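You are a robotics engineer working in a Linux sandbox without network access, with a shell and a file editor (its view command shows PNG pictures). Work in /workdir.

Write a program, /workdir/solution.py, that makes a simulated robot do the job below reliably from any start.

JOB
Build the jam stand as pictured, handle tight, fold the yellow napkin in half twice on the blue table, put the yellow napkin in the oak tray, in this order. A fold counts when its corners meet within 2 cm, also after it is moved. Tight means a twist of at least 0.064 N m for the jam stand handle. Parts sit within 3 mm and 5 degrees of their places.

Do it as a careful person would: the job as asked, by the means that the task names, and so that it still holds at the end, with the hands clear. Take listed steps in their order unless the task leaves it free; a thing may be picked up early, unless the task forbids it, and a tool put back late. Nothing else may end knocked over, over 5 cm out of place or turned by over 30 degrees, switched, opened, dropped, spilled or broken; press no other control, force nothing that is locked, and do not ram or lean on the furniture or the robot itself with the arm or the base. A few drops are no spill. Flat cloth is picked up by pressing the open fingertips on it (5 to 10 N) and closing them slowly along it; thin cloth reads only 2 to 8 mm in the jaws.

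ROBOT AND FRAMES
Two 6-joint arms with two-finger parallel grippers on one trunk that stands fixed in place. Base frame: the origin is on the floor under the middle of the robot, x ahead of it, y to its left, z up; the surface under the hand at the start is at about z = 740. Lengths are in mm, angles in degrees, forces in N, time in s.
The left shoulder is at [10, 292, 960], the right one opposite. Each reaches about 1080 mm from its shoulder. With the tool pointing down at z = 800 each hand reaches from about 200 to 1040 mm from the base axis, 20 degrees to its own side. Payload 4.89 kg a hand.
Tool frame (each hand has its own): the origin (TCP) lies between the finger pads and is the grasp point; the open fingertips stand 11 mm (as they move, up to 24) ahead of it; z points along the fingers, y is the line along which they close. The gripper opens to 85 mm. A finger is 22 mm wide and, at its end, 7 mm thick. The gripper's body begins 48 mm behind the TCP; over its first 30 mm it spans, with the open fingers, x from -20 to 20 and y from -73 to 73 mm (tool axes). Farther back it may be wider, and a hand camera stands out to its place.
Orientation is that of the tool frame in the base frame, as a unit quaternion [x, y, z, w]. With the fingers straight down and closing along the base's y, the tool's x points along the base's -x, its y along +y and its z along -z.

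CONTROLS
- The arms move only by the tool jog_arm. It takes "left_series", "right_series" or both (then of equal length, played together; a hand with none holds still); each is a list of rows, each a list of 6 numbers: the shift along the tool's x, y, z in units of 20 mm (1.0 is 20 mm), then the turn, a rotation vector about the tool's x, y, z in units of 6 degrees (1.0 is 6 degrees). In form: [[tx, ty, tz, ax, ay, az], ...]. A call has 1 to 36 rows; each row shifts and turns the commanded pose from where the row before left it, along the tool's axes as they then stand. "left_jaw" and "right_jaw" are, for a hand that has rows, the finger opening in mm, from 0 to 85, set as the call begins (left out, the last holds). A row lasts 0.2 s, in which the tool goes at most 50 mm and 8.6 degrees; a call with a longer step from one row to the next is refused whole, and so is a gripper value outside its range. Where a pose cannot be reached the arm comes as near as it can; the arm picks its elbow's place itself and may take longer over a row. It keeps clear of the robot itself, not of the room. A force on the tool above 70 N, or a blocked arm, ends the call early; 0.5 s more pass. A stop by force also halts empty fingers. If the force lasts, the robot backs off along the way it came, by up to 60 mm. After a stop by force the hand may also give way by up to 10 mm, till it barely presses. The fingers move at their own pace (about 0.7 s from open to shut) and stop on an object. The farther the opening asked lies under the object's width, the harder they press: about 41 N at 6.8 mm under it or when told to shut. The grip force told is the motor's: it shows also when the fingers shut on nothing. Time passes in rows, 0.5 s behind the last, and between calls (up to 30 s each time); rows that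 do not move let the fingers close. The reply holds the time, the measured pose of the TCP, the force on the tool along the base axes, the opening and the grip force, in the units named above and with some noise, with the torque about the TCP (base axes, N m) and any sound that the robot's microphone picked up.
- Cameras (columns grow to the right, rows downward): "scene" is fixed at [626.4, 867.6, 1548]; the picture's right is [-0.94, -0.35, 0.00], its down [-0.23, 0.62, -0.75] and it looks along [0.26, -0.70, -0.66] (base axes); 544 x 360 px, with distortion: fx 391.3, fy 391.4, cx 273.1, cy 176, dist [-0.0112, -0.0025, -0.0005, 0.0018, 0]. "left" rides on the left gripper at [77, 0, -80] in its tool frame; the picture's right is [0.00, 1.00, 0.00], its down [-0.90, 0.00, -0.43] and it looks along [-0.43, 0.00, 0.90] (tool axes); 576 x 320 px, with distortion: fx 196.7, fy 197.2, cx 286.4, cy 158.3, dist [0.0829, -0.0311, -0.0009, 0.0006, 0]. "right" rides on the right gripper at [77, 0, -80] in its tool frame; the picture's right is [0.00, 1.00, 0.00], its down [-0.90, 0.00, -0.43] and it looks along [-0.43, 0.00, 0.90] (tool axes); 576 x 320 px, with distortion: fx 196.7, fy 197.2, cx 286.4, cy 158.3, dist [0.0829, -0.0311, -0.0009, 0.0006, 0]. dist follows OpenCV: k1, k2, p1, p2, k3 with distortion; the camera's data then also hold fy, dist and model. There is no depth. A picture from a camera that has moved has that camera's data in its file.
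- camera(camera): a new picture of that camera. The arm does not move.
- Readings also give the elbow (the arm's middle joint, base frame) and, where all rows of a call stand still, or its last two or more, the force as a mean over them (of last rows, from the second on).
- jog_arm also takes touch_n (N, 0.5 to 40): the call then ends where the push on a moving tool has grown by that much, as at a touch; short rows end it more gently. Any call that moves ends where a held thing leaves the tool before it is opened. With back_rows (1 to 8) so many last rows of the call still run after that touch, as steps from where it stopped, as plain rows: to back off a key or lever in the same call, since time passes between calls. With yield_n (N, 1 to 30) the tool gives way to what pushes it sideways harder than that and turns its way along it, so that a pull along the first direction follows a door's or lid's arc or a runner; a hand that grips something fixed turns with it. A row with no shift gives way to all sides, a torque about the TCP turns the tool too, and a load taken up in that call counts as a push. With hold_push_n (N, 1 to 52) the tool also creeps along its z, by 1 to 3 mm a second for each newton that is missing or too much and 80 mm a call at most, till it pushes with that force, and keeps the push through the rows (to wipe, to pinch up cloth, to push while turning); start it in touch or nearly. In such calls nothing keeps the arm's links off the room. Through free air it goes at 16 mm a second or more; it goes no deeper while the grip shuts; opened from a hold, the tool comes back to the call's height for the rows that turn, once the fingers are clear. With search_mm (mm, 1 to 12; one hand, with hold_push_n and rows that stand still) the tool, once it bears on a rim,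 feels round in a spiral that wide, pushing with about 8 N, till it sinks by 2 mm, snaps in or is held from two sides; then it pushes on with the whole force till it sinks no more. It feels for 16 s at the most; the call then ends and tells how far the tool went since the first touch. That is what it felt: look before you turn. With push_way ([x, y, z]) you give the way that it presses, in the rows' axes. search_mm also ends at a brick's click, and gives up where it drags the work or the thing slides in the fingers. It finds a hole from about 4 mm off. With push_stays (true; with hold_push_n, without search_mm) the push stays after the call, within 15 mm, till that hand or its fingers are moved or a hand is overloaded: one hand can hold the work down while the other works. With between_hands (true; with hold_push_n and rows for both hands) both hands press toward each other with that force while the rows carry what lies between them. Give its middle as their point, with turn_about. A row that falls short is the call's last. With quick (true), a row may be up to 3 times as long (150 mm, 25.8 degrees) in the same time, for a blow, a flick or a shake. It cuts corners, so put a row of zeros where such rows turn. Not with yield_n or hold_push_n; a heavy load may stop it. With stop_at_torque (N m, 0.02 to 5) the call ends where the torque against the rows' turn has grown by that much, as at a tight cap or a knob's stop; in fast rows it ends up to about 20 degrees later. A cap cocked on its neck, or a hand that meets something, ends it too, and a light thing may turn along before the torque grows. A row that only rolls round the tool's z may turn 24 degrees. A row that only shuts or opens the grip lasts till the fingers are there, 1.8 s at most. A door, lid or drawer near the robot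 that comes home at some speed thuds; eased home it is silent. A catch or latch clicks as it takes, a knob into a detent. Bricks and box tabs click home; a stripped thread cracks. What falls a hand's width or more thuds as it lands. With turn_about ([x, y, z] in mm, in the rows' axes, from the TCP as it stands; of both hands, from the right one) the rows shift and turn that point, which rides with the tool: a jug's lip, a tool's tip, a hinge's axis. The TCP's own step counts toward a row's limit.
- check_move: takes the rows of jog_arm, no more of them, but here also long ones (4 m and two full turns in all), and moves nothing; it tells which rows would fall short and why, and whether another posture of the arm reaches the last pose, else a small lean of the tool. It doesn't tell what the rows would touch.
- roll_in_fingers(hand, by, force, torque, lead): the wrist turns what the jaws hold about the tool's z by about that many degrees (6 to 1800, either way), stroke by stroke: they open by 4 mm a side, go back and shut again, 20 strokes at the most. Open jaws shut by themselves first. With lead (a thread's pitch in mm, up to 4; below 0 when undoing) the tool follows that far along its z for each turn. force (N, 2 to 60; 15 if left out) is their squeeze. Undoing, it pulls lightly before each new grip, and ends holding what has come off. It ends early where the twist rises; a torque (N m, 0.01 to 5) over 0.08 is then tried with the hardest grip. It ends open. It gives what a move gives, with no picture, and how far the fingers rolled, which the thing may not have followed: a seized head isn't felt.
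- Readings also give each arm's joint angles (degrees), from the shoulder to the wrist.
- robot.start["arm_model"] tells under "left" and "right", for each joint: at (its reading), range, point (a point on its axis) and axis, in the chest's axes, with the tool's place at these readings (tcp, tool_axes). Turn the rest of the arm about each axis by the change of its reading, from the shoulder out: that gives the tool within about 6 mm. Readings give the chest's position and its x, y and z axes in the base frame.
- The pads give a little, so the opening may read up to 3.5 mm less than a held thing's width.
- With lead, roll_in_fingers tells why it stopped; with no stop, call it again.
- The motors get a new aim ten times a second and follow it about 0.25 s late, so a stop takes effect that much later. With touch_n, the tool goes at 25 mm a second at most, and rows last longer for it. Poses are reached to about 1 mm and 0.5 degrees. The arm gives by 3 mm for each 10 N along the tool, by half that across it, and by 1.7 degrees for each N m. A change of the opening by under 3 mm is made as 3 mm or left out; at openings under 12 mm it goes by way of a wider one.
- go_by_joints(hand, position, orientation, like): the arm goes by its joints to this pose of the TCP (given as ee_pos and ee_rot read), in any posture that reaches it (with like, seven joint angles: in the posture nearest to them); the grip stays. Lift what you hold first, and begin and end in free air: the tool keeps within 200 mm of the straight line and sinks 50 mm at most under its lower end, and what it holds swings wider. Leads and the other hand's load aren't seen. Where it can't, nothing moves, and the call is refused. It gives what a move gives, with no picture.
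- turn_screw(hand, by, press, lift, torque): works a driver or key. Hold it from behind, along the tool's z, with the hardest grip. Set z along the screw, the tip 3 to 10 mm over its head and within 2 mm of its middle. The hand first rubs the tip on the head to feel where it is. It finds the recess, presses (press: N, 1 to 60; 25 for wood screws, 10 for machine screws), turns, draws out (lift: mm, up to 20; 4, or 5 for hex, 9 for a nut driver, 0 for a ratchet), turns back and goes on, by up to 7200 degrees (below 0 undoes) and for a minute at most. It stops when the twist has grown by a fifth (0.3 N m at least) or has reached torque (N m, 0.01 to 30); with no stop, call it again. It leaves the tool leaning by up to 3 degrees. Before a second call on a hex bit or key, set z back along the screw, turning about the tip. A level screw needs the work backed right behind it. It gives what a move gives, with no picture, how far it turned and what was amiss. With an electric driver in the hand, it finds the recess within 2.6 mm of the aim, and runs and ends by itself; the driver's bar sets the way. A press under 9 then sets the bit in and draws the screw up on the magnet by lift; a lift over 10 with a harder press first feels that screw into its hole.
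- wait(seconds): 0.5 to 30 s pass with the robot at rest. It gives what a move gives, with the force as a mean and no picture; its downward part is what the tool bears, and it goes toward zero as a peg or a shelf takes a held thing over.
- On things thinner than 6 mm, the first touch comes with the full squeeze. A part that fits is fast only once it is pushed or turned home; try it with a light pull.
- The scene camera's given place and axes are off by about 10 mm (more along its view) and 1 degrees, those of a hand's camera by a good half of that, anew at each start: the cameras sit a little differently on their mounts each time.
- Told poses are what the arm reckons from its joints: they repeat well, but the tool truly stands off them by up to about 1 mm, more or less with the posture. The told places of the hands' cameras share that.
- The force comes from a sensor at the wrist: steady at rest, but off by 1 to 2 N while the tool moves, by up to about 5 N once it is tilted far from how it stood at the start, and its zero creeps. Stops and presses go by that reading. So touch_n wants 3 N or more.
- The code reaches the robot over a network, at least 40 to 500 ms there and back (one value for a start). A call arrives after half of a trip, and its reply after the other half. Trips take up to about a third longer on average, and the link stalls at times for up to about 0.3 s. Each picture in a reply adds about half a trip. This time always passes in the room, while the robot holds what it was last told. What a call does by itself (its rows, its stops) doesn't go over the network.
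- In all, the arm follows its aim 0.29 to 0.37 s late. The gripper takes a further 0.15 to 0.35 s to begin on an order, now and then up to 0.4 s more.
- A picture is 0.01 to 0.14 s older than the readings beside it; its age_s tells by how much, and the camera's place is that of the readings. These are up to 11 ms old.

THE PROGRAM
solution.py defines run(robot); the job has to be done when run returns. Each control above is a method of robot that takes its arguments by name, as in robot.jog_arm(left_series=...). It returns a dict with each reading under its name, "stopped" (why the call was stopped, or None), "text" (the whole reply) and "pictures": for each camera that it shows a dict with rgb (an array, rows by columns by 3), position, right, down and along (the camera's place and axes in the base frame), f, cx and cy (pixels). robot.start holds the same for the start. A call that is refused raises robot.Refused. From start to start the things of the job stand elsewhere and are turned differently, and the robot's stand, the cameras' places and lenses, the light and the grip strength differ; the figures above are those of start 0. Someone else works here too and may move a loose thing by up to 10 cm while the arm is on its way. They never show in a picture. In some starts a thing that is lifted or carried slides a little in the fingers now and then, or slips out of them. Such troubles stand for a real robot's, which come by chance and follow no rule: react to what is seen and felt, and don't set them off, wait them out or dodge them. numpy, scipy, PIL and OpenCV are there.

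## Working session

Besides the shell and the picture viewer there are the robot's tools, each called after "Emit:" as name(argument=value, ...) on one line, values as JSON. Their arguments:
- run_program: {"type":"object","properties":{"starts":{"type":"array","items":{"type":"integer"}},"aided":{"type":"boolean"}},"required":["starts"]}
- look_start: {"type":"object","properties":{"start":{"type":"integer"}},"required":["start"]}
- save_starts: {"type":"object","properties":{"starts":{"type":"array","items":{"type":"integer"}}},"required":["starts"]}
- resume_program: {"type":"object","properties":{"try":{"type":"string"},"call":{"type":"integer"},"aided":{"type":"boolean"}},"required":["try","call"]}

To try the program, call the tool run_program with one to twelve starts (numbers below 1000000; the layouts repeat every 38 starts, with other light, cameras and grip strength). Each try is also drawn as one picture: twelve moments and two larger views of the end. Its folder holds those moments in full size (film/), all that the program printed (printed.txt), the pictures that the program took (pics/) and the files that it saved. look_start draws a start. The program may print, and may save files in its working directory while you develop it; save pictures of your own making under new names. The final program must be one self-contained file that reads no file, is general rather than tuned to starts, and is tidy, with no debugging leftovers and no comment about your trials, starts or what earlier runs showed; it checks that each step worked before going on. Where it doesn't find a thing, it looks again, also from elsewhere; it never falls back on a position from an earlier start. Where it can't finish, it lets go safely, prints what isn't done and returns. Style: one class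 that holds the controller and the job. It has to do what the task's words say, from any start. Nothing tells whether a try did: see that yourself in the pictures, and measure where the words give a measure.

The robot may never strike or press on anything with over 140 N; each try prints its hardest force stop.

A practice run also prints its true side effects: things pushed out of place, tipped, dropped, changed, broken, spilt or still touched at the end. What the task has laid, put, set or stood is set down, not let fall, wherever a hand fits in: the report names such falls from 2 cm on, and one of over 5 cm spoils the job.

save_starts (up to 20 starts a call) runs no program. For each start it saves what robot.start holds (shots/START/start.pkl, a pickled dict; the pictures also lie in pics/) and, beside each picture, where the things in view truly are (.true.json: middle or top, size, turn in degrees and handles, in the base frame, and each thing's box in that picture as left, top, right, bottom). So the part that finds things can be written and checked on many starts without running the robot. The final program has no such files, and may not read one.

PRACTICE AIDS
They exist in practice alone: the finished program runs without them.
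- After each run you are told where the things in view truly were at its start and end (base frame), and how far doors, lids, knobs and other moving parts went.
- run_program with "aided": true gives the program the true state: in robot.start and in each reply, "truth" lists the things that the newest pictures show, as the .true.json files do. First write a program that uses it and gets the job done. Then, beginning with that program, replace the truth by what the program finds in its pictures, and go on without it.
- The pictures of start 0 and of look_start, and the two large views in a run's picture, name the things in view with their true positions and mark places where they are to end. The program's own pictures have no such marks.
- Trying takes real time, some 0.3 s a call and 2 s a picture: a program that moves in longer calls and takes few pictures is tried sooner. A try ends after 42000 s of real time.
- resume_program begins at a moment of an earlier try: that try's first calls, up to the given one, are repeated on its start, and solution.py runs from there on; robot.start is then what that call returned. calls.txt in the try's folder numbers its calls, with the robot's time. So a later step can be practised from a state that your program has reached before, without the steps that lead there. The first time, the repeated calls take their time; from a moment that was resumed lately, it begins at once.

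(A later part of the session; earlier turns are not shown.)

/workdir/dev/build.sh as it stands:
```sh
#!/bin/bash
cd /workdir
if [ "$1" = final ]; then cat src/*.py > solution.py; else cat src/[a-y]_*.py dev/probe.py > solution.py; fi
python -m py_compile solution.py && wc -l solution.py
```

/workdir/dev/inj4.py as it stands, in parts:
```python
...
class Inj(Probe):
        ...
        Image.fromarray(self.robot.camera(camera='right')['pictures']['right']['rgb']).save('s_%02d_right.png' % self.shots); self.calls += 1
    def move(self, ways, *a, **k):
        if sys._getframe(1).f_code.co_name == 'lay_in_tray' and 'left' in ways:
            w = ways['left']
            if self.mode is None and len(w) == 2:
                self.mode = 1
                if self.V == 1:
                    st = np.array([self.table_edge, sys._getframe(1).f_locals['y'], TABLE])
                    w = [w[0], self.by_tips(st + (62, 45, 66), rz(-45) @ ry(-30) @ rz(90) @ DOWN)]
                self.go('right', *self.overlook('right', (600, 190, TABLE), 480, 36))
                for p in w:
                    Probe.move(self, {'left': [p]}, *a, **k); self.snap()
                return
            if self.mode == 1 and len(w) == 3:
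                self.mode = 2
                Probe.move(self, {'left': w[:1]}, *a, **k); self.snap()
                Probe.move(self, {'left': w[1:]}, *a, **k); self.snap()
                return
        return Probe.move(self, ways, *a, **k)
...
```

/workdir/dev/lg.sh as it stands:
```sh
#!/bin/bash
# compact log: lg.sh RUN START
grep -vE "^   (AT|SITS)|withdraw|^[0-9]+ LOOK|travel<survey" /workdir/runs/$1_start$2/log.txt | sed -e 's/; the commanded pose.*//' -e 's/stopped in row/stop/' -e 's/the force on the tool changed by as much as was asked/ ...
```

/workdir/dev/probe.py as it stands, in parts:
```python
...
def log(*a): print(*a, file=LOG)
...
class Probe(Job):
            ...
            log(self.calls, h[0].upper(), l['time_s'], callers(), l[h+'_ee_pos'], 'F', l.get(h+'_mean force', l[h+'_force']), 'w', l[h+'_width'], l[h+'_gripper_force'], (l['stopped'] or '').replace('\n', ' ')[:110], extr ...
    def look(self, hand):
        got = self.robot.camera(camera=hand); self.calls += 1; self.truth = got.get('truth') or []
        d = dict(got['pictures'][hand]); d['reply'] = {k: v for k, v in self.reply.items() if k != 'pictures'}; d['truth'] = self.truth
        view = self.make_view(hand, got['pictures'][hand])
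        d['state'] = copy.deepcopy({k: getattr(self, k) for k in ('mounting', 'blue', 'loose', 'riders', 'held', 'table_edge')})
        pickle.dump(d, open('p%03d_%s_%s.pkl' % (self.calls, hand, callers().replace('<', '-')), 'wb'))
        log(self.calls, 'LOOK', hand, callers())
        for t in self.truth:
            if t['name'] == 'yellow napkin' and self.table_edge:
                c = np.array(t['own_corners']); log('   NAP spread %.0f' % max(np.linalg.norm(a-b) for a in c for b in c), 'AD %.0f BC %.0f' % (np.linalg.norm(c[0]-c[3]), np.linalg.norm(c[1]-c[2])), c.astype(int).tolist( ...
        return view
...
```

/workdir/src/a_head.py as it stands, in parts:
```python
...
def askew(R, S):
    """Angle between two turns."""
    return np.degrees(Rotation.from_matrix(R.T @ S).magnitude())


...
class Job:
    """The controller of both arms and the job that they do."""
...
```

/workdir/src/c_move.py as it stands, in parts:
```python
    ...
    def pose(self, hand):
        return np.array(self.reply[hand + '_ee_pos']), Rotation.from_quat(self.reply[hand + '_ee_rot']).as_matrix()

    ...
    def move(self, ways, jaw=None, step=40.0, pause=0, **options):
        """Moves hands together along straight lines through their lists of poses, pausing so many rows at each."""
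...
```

```bash
cd /workdir/dev; sed -i 's/np.round(v,4)/np.round(np.array(v,float),4)/' eq.py; (SRC=/tmp/src_pre python eq.py > /tmp/eq1.txt 2>&1 &  python eq.py > /tmp/eq2.txt 2>&1; wait); cat /tmp/eq2.txt; diff /tmp/eq1.txt /tmp/eq2.txt && echo same
cd ..; python - <<'EOF'
s=open('dev/probe.py').read()
if 'MISS' not in s:
    s=s.replace("    def look(self, hand):","""    def move(self, ways, *a, **k):
        r = Job.move(self, ways, *a, **k)
        for h in ways:
            d = self.pose(h)[0] - ways[h][-1][0]
            if not r and np.linalg.norm(d) > 4: log('   MISS', h, d)
        return r
    def stance(self, *a):
        r = Job.stance(self, *a); log('   STANCE', a, round(r[1], 1), round(askew(r[0], np.eye(3)), 1)); return r
    def look(self, hand):""",1)
    open('dev/probe.py','w').write(s)
EOF
dev/build.sh
```

```text
The jam stand is built, and the napkin lies folded in the tray.
3 140 518e137a43
The jam stand is built, and the napkin lies folded in the tray.
5 142 12644ee4a6
   put lying handle [ 804. -453.  740.  -90.]The jam stand is built, and the napkin lies folded in the tray.
14 153 61b224c59e
The jam stand is built, and the napkin lies folded in the tray.
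19 140 608f17c8c7
[ 1.44  3.56  9.85  0.09  0.82 -0.15]
391c850d3a 139882
same
1394 solution.py
```

Emit:
run_program(starts=[3000,3001,3002,3003,3004,3005,3006,3007,3008,3009,3010,3011])

```text
start 3000: the program ran to its end; ended at 527 s after 206 calls; force stops 0; side effects: none; picture: runs/038_start3000/film.png
truly, at the start (base frame, mm): jam stand base middle [684.0, -318.0, 755.0], turned -97.0 degrees; marmalade pot middle [845.0, -193.0, 770.0], turned -108.0 degrees; jam pot lid middle [897.0, -279.0, 754.0], turned -101.0 degrees; raspberry jam pot middle [798.0, -321.0, 770.0], turned -93.0 degrees; jam pot lid middle [949.0, -380.0, 754.0], turned -113.0 degrees; jam spoon middle [794.0, -466.0, 804.0], turned -76.0 degrees; jam spoon middle [844.0, -453.0, 804.0], turned -76.0 degrees; jam stand handle middle [1023.0, -217.0, 751.0], turned -159.0 degrees; yellow napkin middle [835.0, 25.0, 741.0], its own corners [[637.0, 177.0, 741.0], [679.0, -172.0, 741.0], [1034.0, -129.0, 741.0], [991.0, 221.0, 741.0]], 99% lying open; blue table top [960.0, 20.0, 740.0], turned -90.0 degrees; napkin tray top [809.0, 433.0, 745.0], turned -75.0 degrees; spoon block middle [819.0, -460.0, 751.0], turned -76.0 degrees
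truly, at the end (base frame, mm): jam stand base middle [684.0, -318.0, 755.0], turned -97.0 degrees; marmalade pot middle [690.0, -265.0, 783.0], turned -160.0 degrees; jam pot lid middle [691.0, -265.0, 821.0], turned -151.0 degrees; raspberry jam pot middle [678.0, -372.0, 783.0], turned -54.0 degrees; jam pot lid middle [679.0, -371.0, 821.0], turned -85.0 degrees; jam spoon middle [716.0, -322.0, 804.0], turned -97.0 degrees; jam spoon middle [652.0, -315.0, 804.0], turned -97.0 degrees; jam stand handle middle [684.0, -318.0, 820.0], turned -50.0 degrees; yellow napkin middle [800.0, 442.0, 748.0], its own corners [[865.0, 544.0, 746.0], [864.0, 543.0, 747.0], [865.0, 542.0, 748.0], [863.0, 545.0, 746.0]], 26% lying open; blue table top [960.0, 20.0, 740.0], turned -90.0 degrees; napkin tray top [809.0, 433.0, 745.0], turned -75.0 degrees; oak tray middle [809.0, 433.0, 757.0], turned -75.0 degrees; spoon block middle [819.0, -460.0, 751.0], turned -76.0 degrees
The jam stand is built, and the napkin lies folded in the tray.

start 3001: the program ran to its end; ended at 591 s after 224 calls; force stops 0; side effects: none; picture: runs/038_start3001/film.png
truly, at the start (base frame, mm): jam stand base middle [703.0, -277.0, 755.0], turned -94.0 degrees; marmalade pot middle [821.0, -201.0, 770.0], turned -101.0 degrees; jam pot lid middle [880.0, -280.0, 754.0], turned -90.0 degrees; raspberry jam pot middle [806.0, -314.0, 770.0], turned -84.0 degrees; jam pot lid middle [897.0, -394.0, 754.0], turned -96.0 degrees; jam spoon middle [745.0, -425.0, 804.0], turned -93.0 degrees; jam spoon middle [797.0, -428.0, 804.0], turned -93.0 degrees; jam stand handle middle [989.0, -311.0, 751.0], turned 168.0 degrees; yellow napkin middle [835.0, 25.0, 741.0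], its own corners [[637.0, 177.0, 741.0], [679.0, -172.0, 741.0], [1034.0, -129.0, 741.0], [991.0, 221.0, 741.0]], 99% lying open; blue table top [960.0, 20.0, 740.0], turned -90.0 degrees; napkin tray top [825.0, 438.0, 745.0], turned -109.0 degrees; spoon block middle [771.0, -426.0, 751.0], turned -93.0 degrees
truly, at the end (base frame, mm): jam stand base middle [702.0, -278.0, 755.0], turned -94.0 degrees; marmalade pot middle [705.0, -224.0, 783.0], turned -150.0 degrees; jam pot lid middle [705.0, -224.0, 821.0], turned -138.0 degrees; raspberry jam pot middle [698.0, -331.0, 783.0], turned -43.0 degrees; jam pot lid middle [698.0, -330.0, 821.0], turned -54.0 degrees; jam spoon middle [734.0, -280.0, 804.0], turned -94.0 degrees; jam spoon middle [670.0, -276.0, 804.0], turned -94.0 degrees; jam stand handle middle [702.0, -278.0, 820.0], turned -23.0 degrees; yellow napkin middle [827.0, 447.0, 748.0], its own corners [[937.0, 499.0, 746.0], [935.0, 498.0, 747.0], [934.0, 499.0, 748.0], [937.0, 499.0, 746.0]], 26% lying open; blue table top [960.0, 20.0, 740.0], turned -90.0 degrees; napkin tray top [825.0, 438.0, 745.0], turned -109.0 degrees; spoon block middle [771.0, -426.0, 751.0], turned -93.0 degrees; oak tray middle [825.0, 438.0, 757.0], turned -109.0 degrees
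The jam stand is built, and the napkin lies folded in the tray.

start 3002: the program ran to its end; ended at 518 s after 204 calls; force stops 0; side effects: none; picture: runs/038_start3002/film.png
truly, at the start (base frame, mm): jam stand base middle [686.0, -294.0, 755.0], turned -94.0 degrees; marmalade pot middle [827.0, -198.0, 770.0], turned -97.0 degrees; jam pot lid middle [920.0, -272.0, 754.0], turned -82.0 degrees; raspberry jam pot middle [796.0, -308.0, 770.0], turned -99.0 degrees; jam pot lid middle [918.0, -349.0, 754.0], turned -91.0 degrees; jam spoon middle [822.0, -463.0, 804.0], turned -94.0 degrees; jam spoon middle [874.0, -467.0, 804.0], turned -94.0 degrees; jam stand handle middle [1033.0, -222.0, 751.0], turned -166.0 degrees; yellow napkin middle [835.0, 25.0, 741.0], its own corners [[637.0, 177.0, 741.0], [679.0, -172.0, 741.0], [1034.0, -129.0, 741.0], [991.0, 221.0, 741.0]], 99% lying open; blue table top [960.0, 20.0, 740.0], turned -90.0 degrees; napkin tray top [903.0, 428.0, 745.0], turned -87.0 degrees; spoon block middle [848.0, -465.0, 751.0], turned -94.0 degrees
truly, at the end (base frame, mm): jam stand base middle [686.0, -294.0, 755.0], turned -94.0 degrees; marmalade pot middle [690.0, -241.0, 783.0], turned -146.0 degrees; jam pot lid middle [682.0, -346.0, 821.0], turned -42.0 degrees; raspberry jam pot middle [682.0, -347.0, 783.0], turned -59.0 degrees; jam pot lid middle [689.0, -241.0, 821.0], turned -140.0 degrees; jam spoon middle [718.0, -297.0, 804.0], turned -94.0 degrees; jam spoon middle [654.0, -292.0, 804.0], turned -94.0 degrees; jam stand handle middle [686.0, -294.0, 820.0], turned -43.0 degrees; yellow napkin middle [895.0, 438.0, 747.0], its own corners [[980.0, 527.0, 747.0], [973.0, 526.0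, 748.0], [972.0, 526.0, 749.0], [981.0, 527.0, 746.0]], 26% lying open; blue table top [960.0, 20.0, 740.0], turned -90.0 degrees; napkin tray top [903.0, 428.0, 745.0], turned -87.0 degrees; spoon block middle [848.0, -465.0, 751.0], turned -94.0 degrees; oak tray middle [903.0, 428.0, 757.0], turned -87.0 degrees
The jam stand is built, and the napkin lies folded in the tray.

start 3003: the program ran to its end; ended at 556 s after 225 calls; force stops 0; side effects: none; picture: runs/038_start3003/film.png
truly, at the start (base frame, mm): jam stand base middle [704.0, -285.0, 755.0], turned -93.0 degrees; marmalade pot middle [822.0, -205.0, 770.0], turned -96.0 degrees; jam pot lid middle [928.0, -221.0, 754.0], turned -99.0 degrees; raspberry jam pot middle [800.0, -281.0, 770.0], turned -88.0 degrees; jam pot lid middle [888.0, -361.0, 754.0], turned -81.0 degrees; jam spoon middle [851.0, -464.0, 804.0], turned -98.0 degrees; jam spoon middle [903.0, -471.0, 804.0], turned -98.0 degrees; jam stand handle middle [1040.0, -272.0, 751.0], turned -144.0 degrees; yellow napkin middle [835.0, 25.0, 741.0], its own corners [[637.0, 177.0, 741.0], [679.0, -172.0, 741.0], [1034.0, -129.0, 741.0], [991.0, 221.0, 741.0]], 99% lying open; blue table top [960.0, 20.0, 740.0], turned -90.0 degrees; napkin tray top [812.0, 425.0, 745.0], turned -91.0 degrees; spoon block middle [877.0, -468.0, 751.0], turned -98.0 degrees
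truly, at the end (base frame, mm): jam stand base middle [703.0, -285.0, 755.0], turned -93.0 degrees; marmalade pot middle [706.0, -232.0, 783.0], turned -129.0 degrees; jam pot lid middle [699.0, -338.0, 821.0], turned -57.0 degrees; raspberry jam pot middle [699.0, -339.0, 783.0], turned -47.0 degrees; jam pot lid middle [705.0, -233.0, 821.0], turned -130.0 degrees; jam spoon middle [735.0, -287.0, 804.0], turned -93.0 degrees; jam spoon middle [671.0, -284.0, 804.0], turned -93.0 degrees; jam stand handle middle [703.0, -285.0, 820.0], turned -31.0 degrees; yellow napkin middle [808.0, 433.0, 748.0], its own corners [[898.0, 516.0, 746.0], [894.0, 515.0, 747.0], [895.0, 515.0, 748.0], [897.0, 516.0, 746.0]], 26% lying open; blue table top [960.0, 20.0, 740.0], turned -90.0 degrees; napkin tray top [812.0, 425.0, 745.0], turned -91.0 degrees; oak tray middle [812.0, 425.0, 757.0], turned -91.0 degrees; spoon block middle [877.0, -468.0, 751.0], turned -98.0 degrees
The jam stand is built, and the napkin lies folded in the tray.

start 3004: the program ran to its end; ended at 573 s after 213 calls; force stops 0; side effects: none; picture: runs/038_start3004/film.png
truly, at the start (base frame, mm): jam stand base middle [679.0, -274.0, 755.0], turned -85.0 degrees; marmalade pot middle [789.0, -224.0, 770.0], turned -117.0 degrees; jam pot lid middle [887.0, -236.0, 754.0], turned -77.0 degrees; raspberry jam pot middle [793.0, -317.0, 770.0], turned -100.0 degrees; jam pot lid middle [891.0, -385.0, 754.0], turned -96.0 degrees; jam spoon middle [757.0, -424.0, 804.0], turned -90.0 degrees; jam spoon middle [809.0, -424.0, 804.0], turned -90.0 degrees; jam stand handle middle [1080.0, -227.0, 751.0], turned -142.0 degrees; yellow napkin middle [835.0, 25.0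, 741.0], its own corners [[637.0, 177.0, 741.0], [679.0, -172.0, 741.0], [1034.0, -129.0, 741.0], [991.0, 221.0, 741.0]], 99% lying open; blue table top [960.0, 20.0, 740.0], turned -90.0 degrees; napkin tray top [921.0, 396.0, 745.0], turned -102.0 degrees; spoon block middle [783.0, -424.0, 751.0], turned -90.0 degrees
truly, at the end (base frame, mm): jam stand base middle [678.0, -274.0, 755.0], turned -85.0 degrees; marmalade pot middle [673.0, -221.0, 783.0], turned -157.0 degrees; jam pot lid middle [674.0, -221.0, 821.0], turned -116.0 degrees; raspberry jam pot middle [684.0, -328.0, 783.0], turned -50.0 degrees; jam pot lid middle [684.0, -327.0, 821.0], turned -61.0 degrees; jam spoon middle [710.0, -271.0, 804.0], turned -85.0 degrees; jam spoon middle [646.0, -277.0, 804.0], turned -85.0 degrees; jam stand handle middle [678.0, -274.0, 820.0], turned -37.0 degrees; yellow napkin middle [919.0, 404.0, 747.0], its own corners [[1023.0, 471.0, 747.0], [1011.0, 474.0, 748.0], [1012.0, 472.0, 749.0], [1024.0, 471.0, 746.0]], 26% lying open; blue table top [960.0, 20.0, 740.0], turned -90.0 degrees; napkin tray top [921.0, 396.0, 745.0], turned -102.0 degrees; spoon block middle [783.0, -424.0, 751.0], turned -90.0 degrees
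The jam stand is built, and the napkin lies folded in the tray.

start 3005: the program ran to its end; ended at 554 s after 206 calls; force stops 0; side effects: none; picture: runs/038_start3005/film.png
truly, at the start (base frame, mm): jam stand base middle [684.0, -273.0, 755.0], turned -89.0 degrees; marmalade pot middle [793.0, -251.0, 770.0], turned -86.0 degrees; jam pot lid middle [913.0, -189.0, 754.0], turned -73.0 degrees; raspberry jam pot middle [804.0, -328.0, 770.0], turned -84.0 degrees; jam pot lid middle [835.0, -411.0, 754.0], turned -102.0 degrees; jam spoon middle [703.0, -433.0, 804.0], turned -91.0 degrees; jam spoon middle [755.0, -433.0, 804.0], turned -91.0 degrees; jam stand handle middle [1019.0, -276.0, 751.0], turned 164.0 degrees; yellow napkin middle [835.0, 25.0, 741.0], its own corners [[637.0, 177.0, 741.0], [679.0, -172.0, 741.0], [1034.0, -129.0, 741.0], [991.0, 221.0, 741.0]], 99% lying open; blue table top [960.0, 20.0, 740.0], turned -90.0 degrees; napkin tray top [939.0, 374.0, 745.0], turned -91.0 degrees; spoon block middle [729.0, -433.0, 751.0], turned -91.0 degrees; oak tray middle [939.0, 374.0, 757.0], turned -91.0 degrees
truly, at the end (base frame, mm): jam stand base middle [683.0, -273.0, 755.0], turned -89.0 degrees; marmalade pot middle [681.0, -219.0, 783.0], turned -131.0 degrees; jam pot lid middle [683.0, -325.0, 821.0], turned -27.0 degrees; raspberry jam pot middle [683.0, -326.0, 783.0], turned -37.0 degrees; jam pot lid middle [681.0, -220.0, 821.0], turned -146.0 degrees; jam spoon middle [714.0, -272.0, 804.0], turned -89.0 degrees; jam spoon middle [650.0, -274.0, 804.0], turned -89.0 degrees; jam stand handle middle [683.0, -273.0, 820.0], turned -28.0 degrees; yellow napkin middle [941.0, 386.0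, 748.0], its own corners [[1018.0, 472.0, 747.0], [1031.0, 469.0, 747.0], [1025.0, 471.0, 750.0], [1019.0, 473.0, 746.0]], 26% lying open; blue table top [960.0, 20.0, 740.0], turned -90.0 degrees; napkin tray top [939.0, 374.0, 745.0], turned -91.0 degrees; spoon block middle [729.0, -433.0, 751.0], turned -91.0 degrees
The jam stand is built, and the napkin lies folded in the tray.

start 3006: the program ran to its end; ended at 573 s after 209 calls; force stops 0; side effects: none; picture: runs/038_start3006/film.png
truly, at the start (base frame, mm): jam stand base middle [682.0, -297.0, 755.0], turned -92.0 degrees; marmalade pot middle [806.0, -239.0, 770.0], turned -96.0 degrees; jam pot lid middle [882.0, -289.0, 754.0], turned -87.0 degrees; raspberry jam pot middle [808.0, -329.0, 770.0], turned -89.0 degrees; jam pot lid middle [963.0, -352.0, 754.0], turned -106.0 degrees; jam spoon middle [852.0, -455.0, 804.0], turned -90.0 degrees; jam spoon middle [904.0, -455.0, 804.0], turned -90.0 degrees; jam stand handle middle [955.0, -234.0, 751.0], turned -169.0 degrees; yellow napkin middle [835.0, 25.0, 741.0], its own corners [[637.0, 177.0, 741.0], [679.0, -172.0, 741.0], [1034.0, -129.0, 741.0], [991.0, 221.0, 741.0]], 99% lying open; blue table top [960.0, 20.0, 740.0], turned -90.0 degrees; napkin tray top [763.0, 411.0, 745.0], turned -86.0 degrees; spoon block middle [878.0, -455.0, 751.0], turned -90.0 degrees
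truly, at the end (base frame, mm): jam stand base middle [681.0, -299.0, 755.0], turned -92.0 degrees; marmalade pot middle [683.0, -245.0, 783.0], turned -142.0 degrees; jam pot lid middle [683.0, -246.0, 821.0], turned -166.0 degrees; raspberry jam pot middle [680.0, -352.0, 783.0], turned -45.0 degrees; jam pot lid middle [679.0, -352.0, 821.0], turned -48.0 degrees; jam spoon middle [713.0, -300.0, 804.0], turned -92.0 degrees; jam spoon middle [649.0, -297.0, 804.0], turned -92.0 degrees; jam stand handle middle [681.0, -299.0, 820.0], turned -21.0 degrees; yellow napkin middle [761.0, 422.0, 748.0], its own corners [[842.0, 512.0, 746.0], [839.0, 512.0, 747.0], [839.0, 512.0, 748.0], [840.0, 513.0, 746.0]], 26% lying open; blue table top [960.0, 20.0, 740.0], turned -90.0 degrees; napkin tray top [763.0, 411.0, 745.0], turned -86.0 degrees; oak tray middle [763.0, 411.0, 757.0], turned -86.0 degrees; spoon block middle [878.0, -455.0, 751.0], turned -90.0 degrees
The jam stand is built, and the napkin lies folded in the tray.

start 3007: the program ran to its end; ended at 564 s after 210 calls; force stops 0; side effects: none; picture: runs/038_start3007/film.png
truly, at the start (base frame, mm): jam stand base middle [687.0, -299.0, 755.0], turned -86.0 degrees; marmalade pot middle [802.0, -210.0, 770.0], turned -85.0 degrees; jam pot lid middle [884.0, -252.0, 754.0], turned -100.0 degrees; raspberry jam pot middle [806.0, -311.0, 770.0], turned -87.0 degrees; jam pot lid middle [926.0, -402.0, 754.0], turned -114.0 degrees; jam spoon middle [739.0, -436.0, 804.0], turned -93.0 degrees; jam spoon middle [790.0, -438.0, 804.0], turned -93.0 degrees; jam stand handle middle [1002.0, -214.0, 751.0], turned -139.0 degrees; yellow napkin middle [835.0, 25.0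, 741.0], its own corners [[637.0, 177.0, 741.0], [679.0, -172.0, 741.0], [1034.0, -129.0, 741.0], [991.0, 221.0, 741.0]], 99% lying open; blue table top [960.0, 20.0, 740.0], turned -90.0 degrees; napkin tray top [890.0, 406.0, 745.0], turned -66.0 degrees; spoon block middle [765.0, -437.0, 751.0], turned -93.0 degrees
truly, at the end (base frame, mm): jam stand base middle [686.0, -299.0, 755.0], turned -86.0 degrees; marmalade pot middle [682.0, -246.0, 783.0], turned -126.0 degrees; jam pot lid middle [682.0, -247.0, 821.0], turned -140.0 degrees; raspberry jam pot middle [689.0, -353.0, 783.0], turned -38.0 degrees; jam pot lid middle [688.0, -353.0, 821.0], turned -70.0 degrees; jam spoon middle [717.0, -297.0, 804.0], turned -86.0 degrees; jam spoon middle [654.0, -301.0, 804.0], turned -86.0 degrees; jam stand handle middle [686.0, -299.0, 820.0], turned -45.0 degrees; yellow napkin middle [876.0, 424.0, 750.0], its own corners [[928.0, 529.0, 753.0], [930.0, 524.0, 761.0], [930.0, 524.0, 763.0], [923.0, 537.0, 748.0]], 25% lying open; blue table top [960.0, 20.0, 740.0], turned -90.0 degrees; napkin tray top [890.0, 406.0, 745.0], turned -66.0 degrees; spoon block middle [765.0, -437.0, 751.0], turned -93.0 degrees; oak tray middle [890.0, 406.0, 757.0], turned -66.0 degrees
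The jam stand is built, and the napkin lies folded in the tray.

start 3008: the program ran to its end; ended at 489 s after 202 calls; force stops 0; side effects: none; picture: runs/038_start3008/film.png
truly, at the start (base frame, mm): jam stand base middle [672.0, -300.0, 755.0], turned -87.0 degrees; marmalade pot middle [865.0, -198.0, 770.0], turned -96.0 degrees; jam pot lid middle [889.0, -283.0, 754.0], turned -86.0 degrees; raspberry jam pot middle [804.0, -333.0, 770.0], turned -88.0 degrees; jam pot lid middle [920.0, -392.0, 754.0], turned -95.0 degrees; jam spoon middle [791.0, -435.0, 804.0], turned -95.0 degrees; jam spoon middle [843.0, -440.0, 804.0], turned -95.0 degrees; jam stand handle middle [978.0, -275.0, 751.0], turned -163.0 degrees; yellow napkin middle [835.0, 25.0, 741.0], its own corners [[637.0, 177.0, 741.0], [679.0, -172.0, 741.0], [1034.0, -129.0, 741.0], [991.0, 221.0, 741.0]], 99% lying open; blue table top [960.0, 20.0, 740.0], turned -90.0 degrees; napkin tray top [904.0, 417.0, 745.0], turned -74.0 degrees; spoon block middle [817.0, -438.0, 751.0], turned -95.0 degrees
truly, at the end (base frame, mm): jam stand base middle [672.0, -300.0, 755.0], turned -87.0 degrees; marmalade pot middle [670.0, -247.0, 783.0], turned -138.0 degrees; jam pot lid middle [669.0, -247.0, 821.0], turned -128.0 degrees; raspberry jam pot middle [675.0, -354.0, 783.0], turned -40.0 degrees; jam pot lid middle [674.0, -353.0, 821.0], turned -76.0 degrees; jam spoon middle [703.0, -299.0, 804.0], turned -87.0 degrees; jam spoon middle [639.0, -302.0, 804.0], turned -87.0 degrees; jam stand handle middle [672.0, -300.0, 820.0], turned -32.0 degrees; yellow napkin middle [895.0, 429.0, 748.0], its own corners [[963.0, 530.0, 746.0], [958.0, 528.0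, 747.0], [958.0, 528.0, 749.0], [962.0, 532.0, 746.0]], 25% lying open; blue table top [960.0, 20.0, 740.0], turned -90.0 degrees; napkin tray top [904.0, 417.0, 745.0], turned -74.0 degrees; spoon block middle [817.0, -438.0, 751.0], turned -95.0 degrees; oak tray middle [904.0, 417.0, 757.0], turned -74.0 degrees
The jam stand is built, and the napkin lies folded in the tray.

start 3009: the program ran to its end; ended at 547 s after 224 calls; force stops 0; side effects: none; picture: runs/038_start3009/film.png
truly, at the start (base frame, mm): jam stand base middle [695.0, -276.0, 755.0], turned -92.0 degrees; marmalade pot middle [866.0, -183.0, 770.0], turned -91.0 degrees; jam pot lid middle [887.0, -259.0, 754.0], turned -92.0 degrees; raspberry jam pot middle [802.0, -283.0, 770.0], turned -86.0 degrees; jam pot lid middle [903.0, -359.0, 754.0], turned -64.0 degrees; jam spoon middle [720.0, -414.0, 804.0], turned -99.0 degrees; jam spoon middle [771.0, -422.0, 804.0], turned -99.0 degrees; jam stand handle middle [1006.0, -234.0, 751.0], turned 177.0 degrees; yellow napkin middle [835.0, 25.0, 741.0], its own corners [[637.0, 177.0, 741.0], [679.0, -172.0, 741.0], [1034.0, -129.0, 741.0], [991.0, 221.0, 741.0]], 99% lying open; blue table top [960.0, 20.0, 740.0], turned -90.0 degrees; napkin tray top [881.0, 395.0, 745.0], turned -89.0 degrees; spoon block middle [745.0, -418.0, 751.0], turned -99.0 degrees
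truly, at the end (base frame, mm): jam stand base middle [694.0, -276.0, 755.0], turned -92.0 degrees; marmalade pot middle [695.0, -223.0, 783.0], turned -142.0 degrees; jam pot lid middle [696.0, -224.0, 821.0], turned -138.0 degrees; raspberry jam pot middle [692.0, -330.0, 783.0], turned -43.0 degrees; jam pot lid middle [693.0, -331.0, 821.0], turned -21.0 degrees; jam spoon middle [726.0, -277.0, 804.0], turned -92.0 degrees; jam spoon middle [662.0, -275.0, 804.0], turned -92.0 degrees; jam stand handle middle [694.0, -276.0, 820.0], turned -33.0 degrees; yellow napkin middle [871.0, 399.0, 748.0], its own corners [[956.0, 483.0, 747.0], [959.0, 481.0, 747.0], [960.0, 481.0, 749.0], [957.0, 483.0, 746.0]], 25% lying open; blue table top [960.0, 20.0, 740.0], turned -90.0 degrees; napkin tray top [881.0, 395.0, 745.0], turned -89.0 degrees; spoon block middle [745.0, -418.0, 751.0], turned -99.0 degrees; oak tray middle [881.0, 395.0, 757.0], turned -89.0 degrees
The jam stand is built, and the napkin lies folded in the tray.

start 3010: the program ran to its end; ended at 627 s after 208 calls; force stops 0; side effects: jam handle on the floor; picture: runs/038_start3010/film.png
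truly, at the start (base frame, mm): jam stand base middle [673.0, -339.0, 755.0], turned -94.0 degrees; marmalade pot middle [803.0, -200.0, 770.0], turned -80.0 degrees; jam pot lid middle [854.0, -296.0, 754.0], turned -84.0 degrees; raspberry jam pot middle [774.0, -337.0, 770.0], turned -84.0 degrees; jam pot lid middle [942.0, -409.0, 754.0], turned -97.0 degrees; jam spoon middle [779.0, -446.0, 804.0], turned -89.0 degrees; jam spoon middle [831.0, -445.0, 804.0], turned -89.0 degrees; jam stand handle middle [963.0, -209.0, 751.0], turned 178.0 degrees; yellow napkin middle [835.0, 25.0, 741.0], its own corners [[637.0, 177.0, 741.0], [679.0, -172.0, 741.0], [1034.0, -129.0, 741.0], [991.0, 221.0, 741.0]], 99% lying open; blue table top [960.0, 20.0, 740.0], turned -90.0 degrees; napkin tray top [955.0, 385.0, 745.0], turned -91.0 degrees; spoon block middle [805.0, -446.0, 751.0], turned -89.0 degrees
truly, at the end (base frame, mm): jam stand base middle [673.0, -338.0, 755.0], turned -93.0 degrees; marmalade pot middle [803.0, -200.0, 770.0], turned -80.0 degrees; jam pot lid middle [854.0, -296.0, 754.0], turned -84.0 degrees; raspberry jam pot middle [779.0, -334.0, 770.0], turned -82.0 degrees; jam pot lid middle [942.0, -409.0, 754.0], turned -97.0 degrees; jam spoon middle [782.0, -453.0, 804.0], turned -87.0 degrees; jam spoon middle [833.0, -447.0, 804.0], turned -81.0 degrees; jam stand handle middle [504.0, 180.0, 11.0], turned -10.0 degrees; yellow napkin middle [835.0, 25.0, 741.0], its own corners [[637.0, 177.0, 741.0], [679.0, -172.0, 741.0], [1034.0, -129.0, 741.0], [991.0, 221.0, 741.0]], 99% lying open; blue table top [960.0, 20.0, 740.0], turned -90.0 degrees; napkin tray top [955.0, 385.0, 745.0], turned -91.0 degrees; spoon block middle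 [807.0, -450.0, 751.0], turned -84.0 degrees
Not done: building the jam stand, the first fold, the second fold, laying the napkin in the tray (not found: handle).

start 3011: the program ran to its end; ended at 549 s after 206 calls; force stops 0; side effects: none; picture: runs/038_start3011/film.png
truly, at the start (base frame, mm): jam stand base middle [688.0, -317.0, 755.0], turned -90.0 degrees; marmalade pot middle [800.0, -236.0, 770.0], turned -76.0 degrees; jam pot lid middle [909.0, -254.0, 754.0], turned -107.0 degrees; raspberry jam pot middle [785.0, -315.0, 770.0], turned -88.0 degrees; jam pot lid middle [960.0, -398.0, 754.0], turned -76.0 degrees; jam spoon middle [840.0, -456.0, 804.0], turned -66.0 degrees; jam spoon middle [887.0, -434.0, 804.0], turned -66.0 degrees; jam stand handle middle [999.0, -230.0, 751.0], turned 164.0 degrees; yellow napkin middle [835.0, 25.0, 741.0], its own corners [[637.0, 177.0, 741.0], [679.0, -172.0, 741.0], [1034.0, -129.0, 741.0], [991.0, 221.0, 741.0]], 99% lying open; blue table top [960.0, 20.0, 740.0], turned -90.0 degrees; napkin tray top [879.0, 431.0, 745.0], turned -68.0 degrees; spoon block middle [863.0, -445.0, 751.0], turned -66.0 degrees
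truly, at the end (base frame, mm): jam stand base middle [687.0, -318.0, 755.0], turned -91.0 degrees; marmalade pot middle [688.0, -265.0, 783.0], turned -107.0 degrees; jam pot lid middle [688.0, -266.0, 821.0], turned -153.0 degrees; raspberry jam pot middle [687.0, -372.0, 783.0], turned -44.0 degrees; jam pot lid middle [686.0, -372.0, 821.0], turned 28.0 degrees; jam spoon middle [719.0, -319.0, 804.0], turned -91.0 degrees; jam spoon middle [656.0, -318.0, 804.0], turned -91.0 degrees; jam stand handle middle [687.0, -318.0, 820.0], turned -24.0 degrees; yellow napkin middle [867.0, 443.0, 749.0], its own corners [[923.0, 552.0, 746.0], [923.0, 550.0, 747.0], [922.0, 549.0, 748.0], [923.0, 553.0, 746.0]], 24% lying open; blue table top [960.0, 20.0, 740.0], turned -90.0 degrees; napkin tray top [879.0, 431.0, 745.0], turned -68.0 degrees; spoon block middle [863.0, -445.0, 751.0], turned -66.0 degrees; oak tray middle [879.0, 431.0, 757.0], turned -68.0 degrees
The jam stand is built, and the napkin lies folded in the tray.
```

```bash
cd /workdir
rm -rf /tmp/src_038; cp -r src /tmp/src_038
grep -cE "HITCH" runs/038_*/log.txt | sed 's/runs.038_start//;s/.log.txt//' | paste -sd' '; grep -hE "MISS" runs/038_*/log.txt | head; grep -h "STANCE ('base" runs/038_*/log.txt | awk '{print $(NF-1)}' | paste -sd' '; grep -E "HITCH" runs/038_*/log.txt | grep -v 3010 | cut -c1-130; dev/lg.sh 038 3010 | grep -v "FIT handle" | sed -n '8,75p' | cut -c1-140
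```

```text
3000:0 3001:0 3002:0 3003:0 3004:0 3005:0 3006:1 3007:0 3008:0 3009:1 3010:10 3011:0
   MISS left [ 2.3  1.2 -4.3]
   MISS left [ 1.   1.3 -3.8]
0.0 0.0 -0.0 -0.0 -7.5 0.0 -0.0 0.0 -0.0 -0.0 -0.0 -0.0 -0.0 -0.0 0.0 0.0 -0.0 -0.0 0.0 -0.0 -0.0 19.4 -0.0 -0.0
runs/038_start3006/log.txt:HITCH Hitch('the lid is not in the jaws')
runs/038_start3009/log.txt:HITCH Hitch('stopped in row 4 (right hand): the held thing left the tool; the commanded pose is now the
11 calibrate [752.5, 9.4, 881.8] F [-0.2, 0.2, -0.2] w 85.1 0.1 
13 calibrate [733.0, -40.5, 1001.8] F [0.2, 0.1, -0.1] w 85.1 0.2 
 MOUNT [-1.4 4.7 -1.1 -0.2 0.6 0.2]
 FIT marmalade [ 677.6 -281.2 753. -4.2] sight 1.00 match 0.24 
 FIT raspberry [ 672.3 -396.4 753. -4.2] sight 1.00 match 0.20 
 FIT lid [ 679.4 -293. 807. -4.2] sight 1.00 match 0.24 
 FIT lid [ 678.1 -387.4 807. -4.2] sight 0.92 match 0.22 
 PLAN handle [ 962.6 -210.7 740. -97.9] True 0 0
18 travel<take_lying<stand_handle [958.6, -247.0, 843.3] F [0.0, 0.16, 0.47] w 60.5 0.0 
 FIT lying handle [ 962.5 -208.3 740. -97.2] sight 1.00 match 0.83 
 PLAN handle [ 962.5 -208.3 740. -97.2] True 0 0
20 take_lying<stand_handle [959.5, -230.9, 795.4] F [-0.2, 0.3, 0.8] w 19.8 0.0 
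21 take_lying<stand_handle [960.9, -223.5, 766.0] F [-0.3, -0.1, 0.9] w 20.5 0.1 stop 15 : T
22 grip<take_lying<stand_handle [960.6, -224.3, 766.2] F [-0.13, 0.58, 0.57] w 9.9 42.6 
23 take_lying<stand_handle [959.0, -235.8, 813.7] F [0.0, 0.3, -1.0] w 9.9 43.0 
24 travel<bring<stand_handle [647.0, -337.7, 871.9] F [-1.12, -0.65, 0.06] w 9.9 43.4 
 FIT base [ 665.6 -336.3 740. -12.9] sight 0.21 match 0.79 
26 touch_down<stand_handle [652.0, -321.3, 850.8] F [-0.3, -1.6, -0.1] w 9.6 42.6 
27 touch_down<stand_handle [652.2, -321.3, 835.9] F [-0.7, -1.6, 0.8] w 9.6 42.6 stop 11 : T
 TOUCH -1.1
28 touch_down<seat<stand_handle [651.5, -335.5, 853.1] F [-0.8, -0.8, -0.6] w 9.6 43.3 
29 touch_down<seat<stand_handle [651.6, -335.3, 844.8] F [-0.7, -1.2, 0.7] w 9.6 42.7 stop 8 : T
 TOUCH 5.9
30 touch_down<seat<stand_handle [651.9, -334.6, 847.8] F [-0.6, -1.6, -0.9] w 9.6 43.0 
31 touch_down<seat<stand_handle [651.9, -334.5, 844.8] F [-0.7, -1.1, 0.4] w 9.6 42.6 stop 5 : T
 TOUCH 5.9
32 touch_down<seat<stand_handle [650.2, -335.4, 847.1] F [-0.9, -1.3, -0.5] w 9.6 42.6 
33 touch_down<seat<stand_handle [650.0, -335.4, 835.9] F [-0.5, -1.4, 0.6] w 9.6 43.0 stop 10 : T
 TOUCH -3.0
34 release<stand_handle [649.9, -335.4, 835.9] F [-0.48, -1.09, 0.57] w 23.0 0.0 
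35 release<stand_handle [593.3, -330.9, 854.3] F [-0.4, -1.3, -0.1] w 23.0 0.1 
38 travel<tighten_handle [666.4, -337.0, 955.7] F [-0.1, -0.11, -0.25] w 85.1 0.0 
 FIT base [ 666.3 -335.9 740. -13.4] sight 0.87 match 0.48 
HITCH Hitch('the base is no longer where it was')
 FIT marmalade [ 677.5 -281.1 753. -4.1] sight 1.00 match 0.25 
 FIT raspberry [ 675.6 -397.1 753. -4.1] sight 1.00 match 0.28 
 FIT lid [ 676.9 -293.3 807. -4.1] sight 0.80 match 0.25 
 FIT lid [ 677.5 -386.8 807. -4.1] sight 0.80 match 0.23 
45 travel<tighten_handle [674.2, -338.8, 955.2] F [0.01, -0.24, -0.02] w 85.1 0.1 
 FIT base [ 673.6 -337.9 740. -3.8] sight 0.87 match 1.00 
47 L 110.5 tighten_handle [666.9, -274.4, 792.9] F [0.7, -2.9, 0.6] w 0.0 34.2 
48 L 113.0 tighten_handle [668.9, -275.2, 773.5] F [1.5, -3.1, 0.5] w 0.0 34.6 stop 9 (left hand): T
49 L 114.4 tighten_handle [668.7, -274.9, 773.3] F [-1.19, -0.51, 10.14] w 0.0 34.6 
50 tighten_handle [673.4, -338.5, 873.5] F [-0.3, 0.3, 0.5] w 45.1 0.1 
51 tighten_handle [673.5, -338.2, 873.6] F [-0.84, 0.83, 1.66] w 28.5 16.6 
52 tighten_handle [672.7, -337.5, 869.6] F [0.25, -0.14, 0.37] w 0.0 31.4 the grip shut on nothing ['fingers rolled: 370.0', 'strokes: 3']
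HITCH Hitch('the handle does not get tight')
 FIT marmalade [ 676.8 -284.9 753. -3.7] sight 0.44 match 0.00 
 FIT raspberry [ 669.9 -390.7 753. -3.7] sight 0.98 match 0.00 
63 travel<tighten_handle [672.2, -338.4, 955.0] F [0.28, 0.05, 0.0] w 84.8 0.1 
 FIT base [ 673.5 -337.7 740. -3.9] sight 0.88 match 0.98 
65 L 192.5 tighten_handle [670.1, -274.8, 793.5] F [0.8, -2.7, 0.5] w 0.0 34.6 
66 L 195.0 tighten_handle [668.2, -274.8, 773.5] F [1.1, -3.6, 1.6] w 0.0 34.7 stop 10 (left hand): T
67 L 196.4 tighten_handle [668.0, -274.6, 773.4] F [-0.75, -1.83, 8.64] w 0.0 34.4 
68 tighten_handle [672.9, -337.7, 873.1] F [0.0, -0.4, 0.4] w 44.8 0.1 
69 tighten_handle [673.7, -337.8, 873.2] F [-0.05, -0.3, 0.38] w 25.0 0.1 
HITCH Hitch('the handle is not standing on its stud')
 FIT marmalade [ 674.7 -296.4 753. -3.6] sight 1.00 match 0.30 
 FIT raspberry [ 669.8 -390.6 753. -3.6] sight 1.00 match 0.00 
 FIT lid [ 676.4 -284.8 807. -3.6] sight 1.00 match 0.00 
 FIT lid [ 668.4 -391.2 807. -3.6] sight 1.00 match 0.24 
 PLAN handle [ 728.3 -360. 740. -20.7] False 0 33
78 travel<take_lying<stand_handle [695.4, -346.2, 833.8] F [-0.26, -0.56, 0.78] w 60.2 0.2 
 FIT lying handle [ 722.4 -367. 740. -13.6] sight 0.29 match 0.63 
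 PLAN handle [ 722.4 -367. 740. -13.6] False -4 31
80 take_lying<stand_handle [721.4, -363.6, 794.4] F [-0.6, -0.2, 0.5] w 21.1 0.0 
81 take_lying<stand_handle [724.6, -364.6, 787.3] F [0.2, 0.1, 0.5] w 21.1 0.0 stop 6 : T
HITCH Hitch('the fingers did not get round the handle')
```

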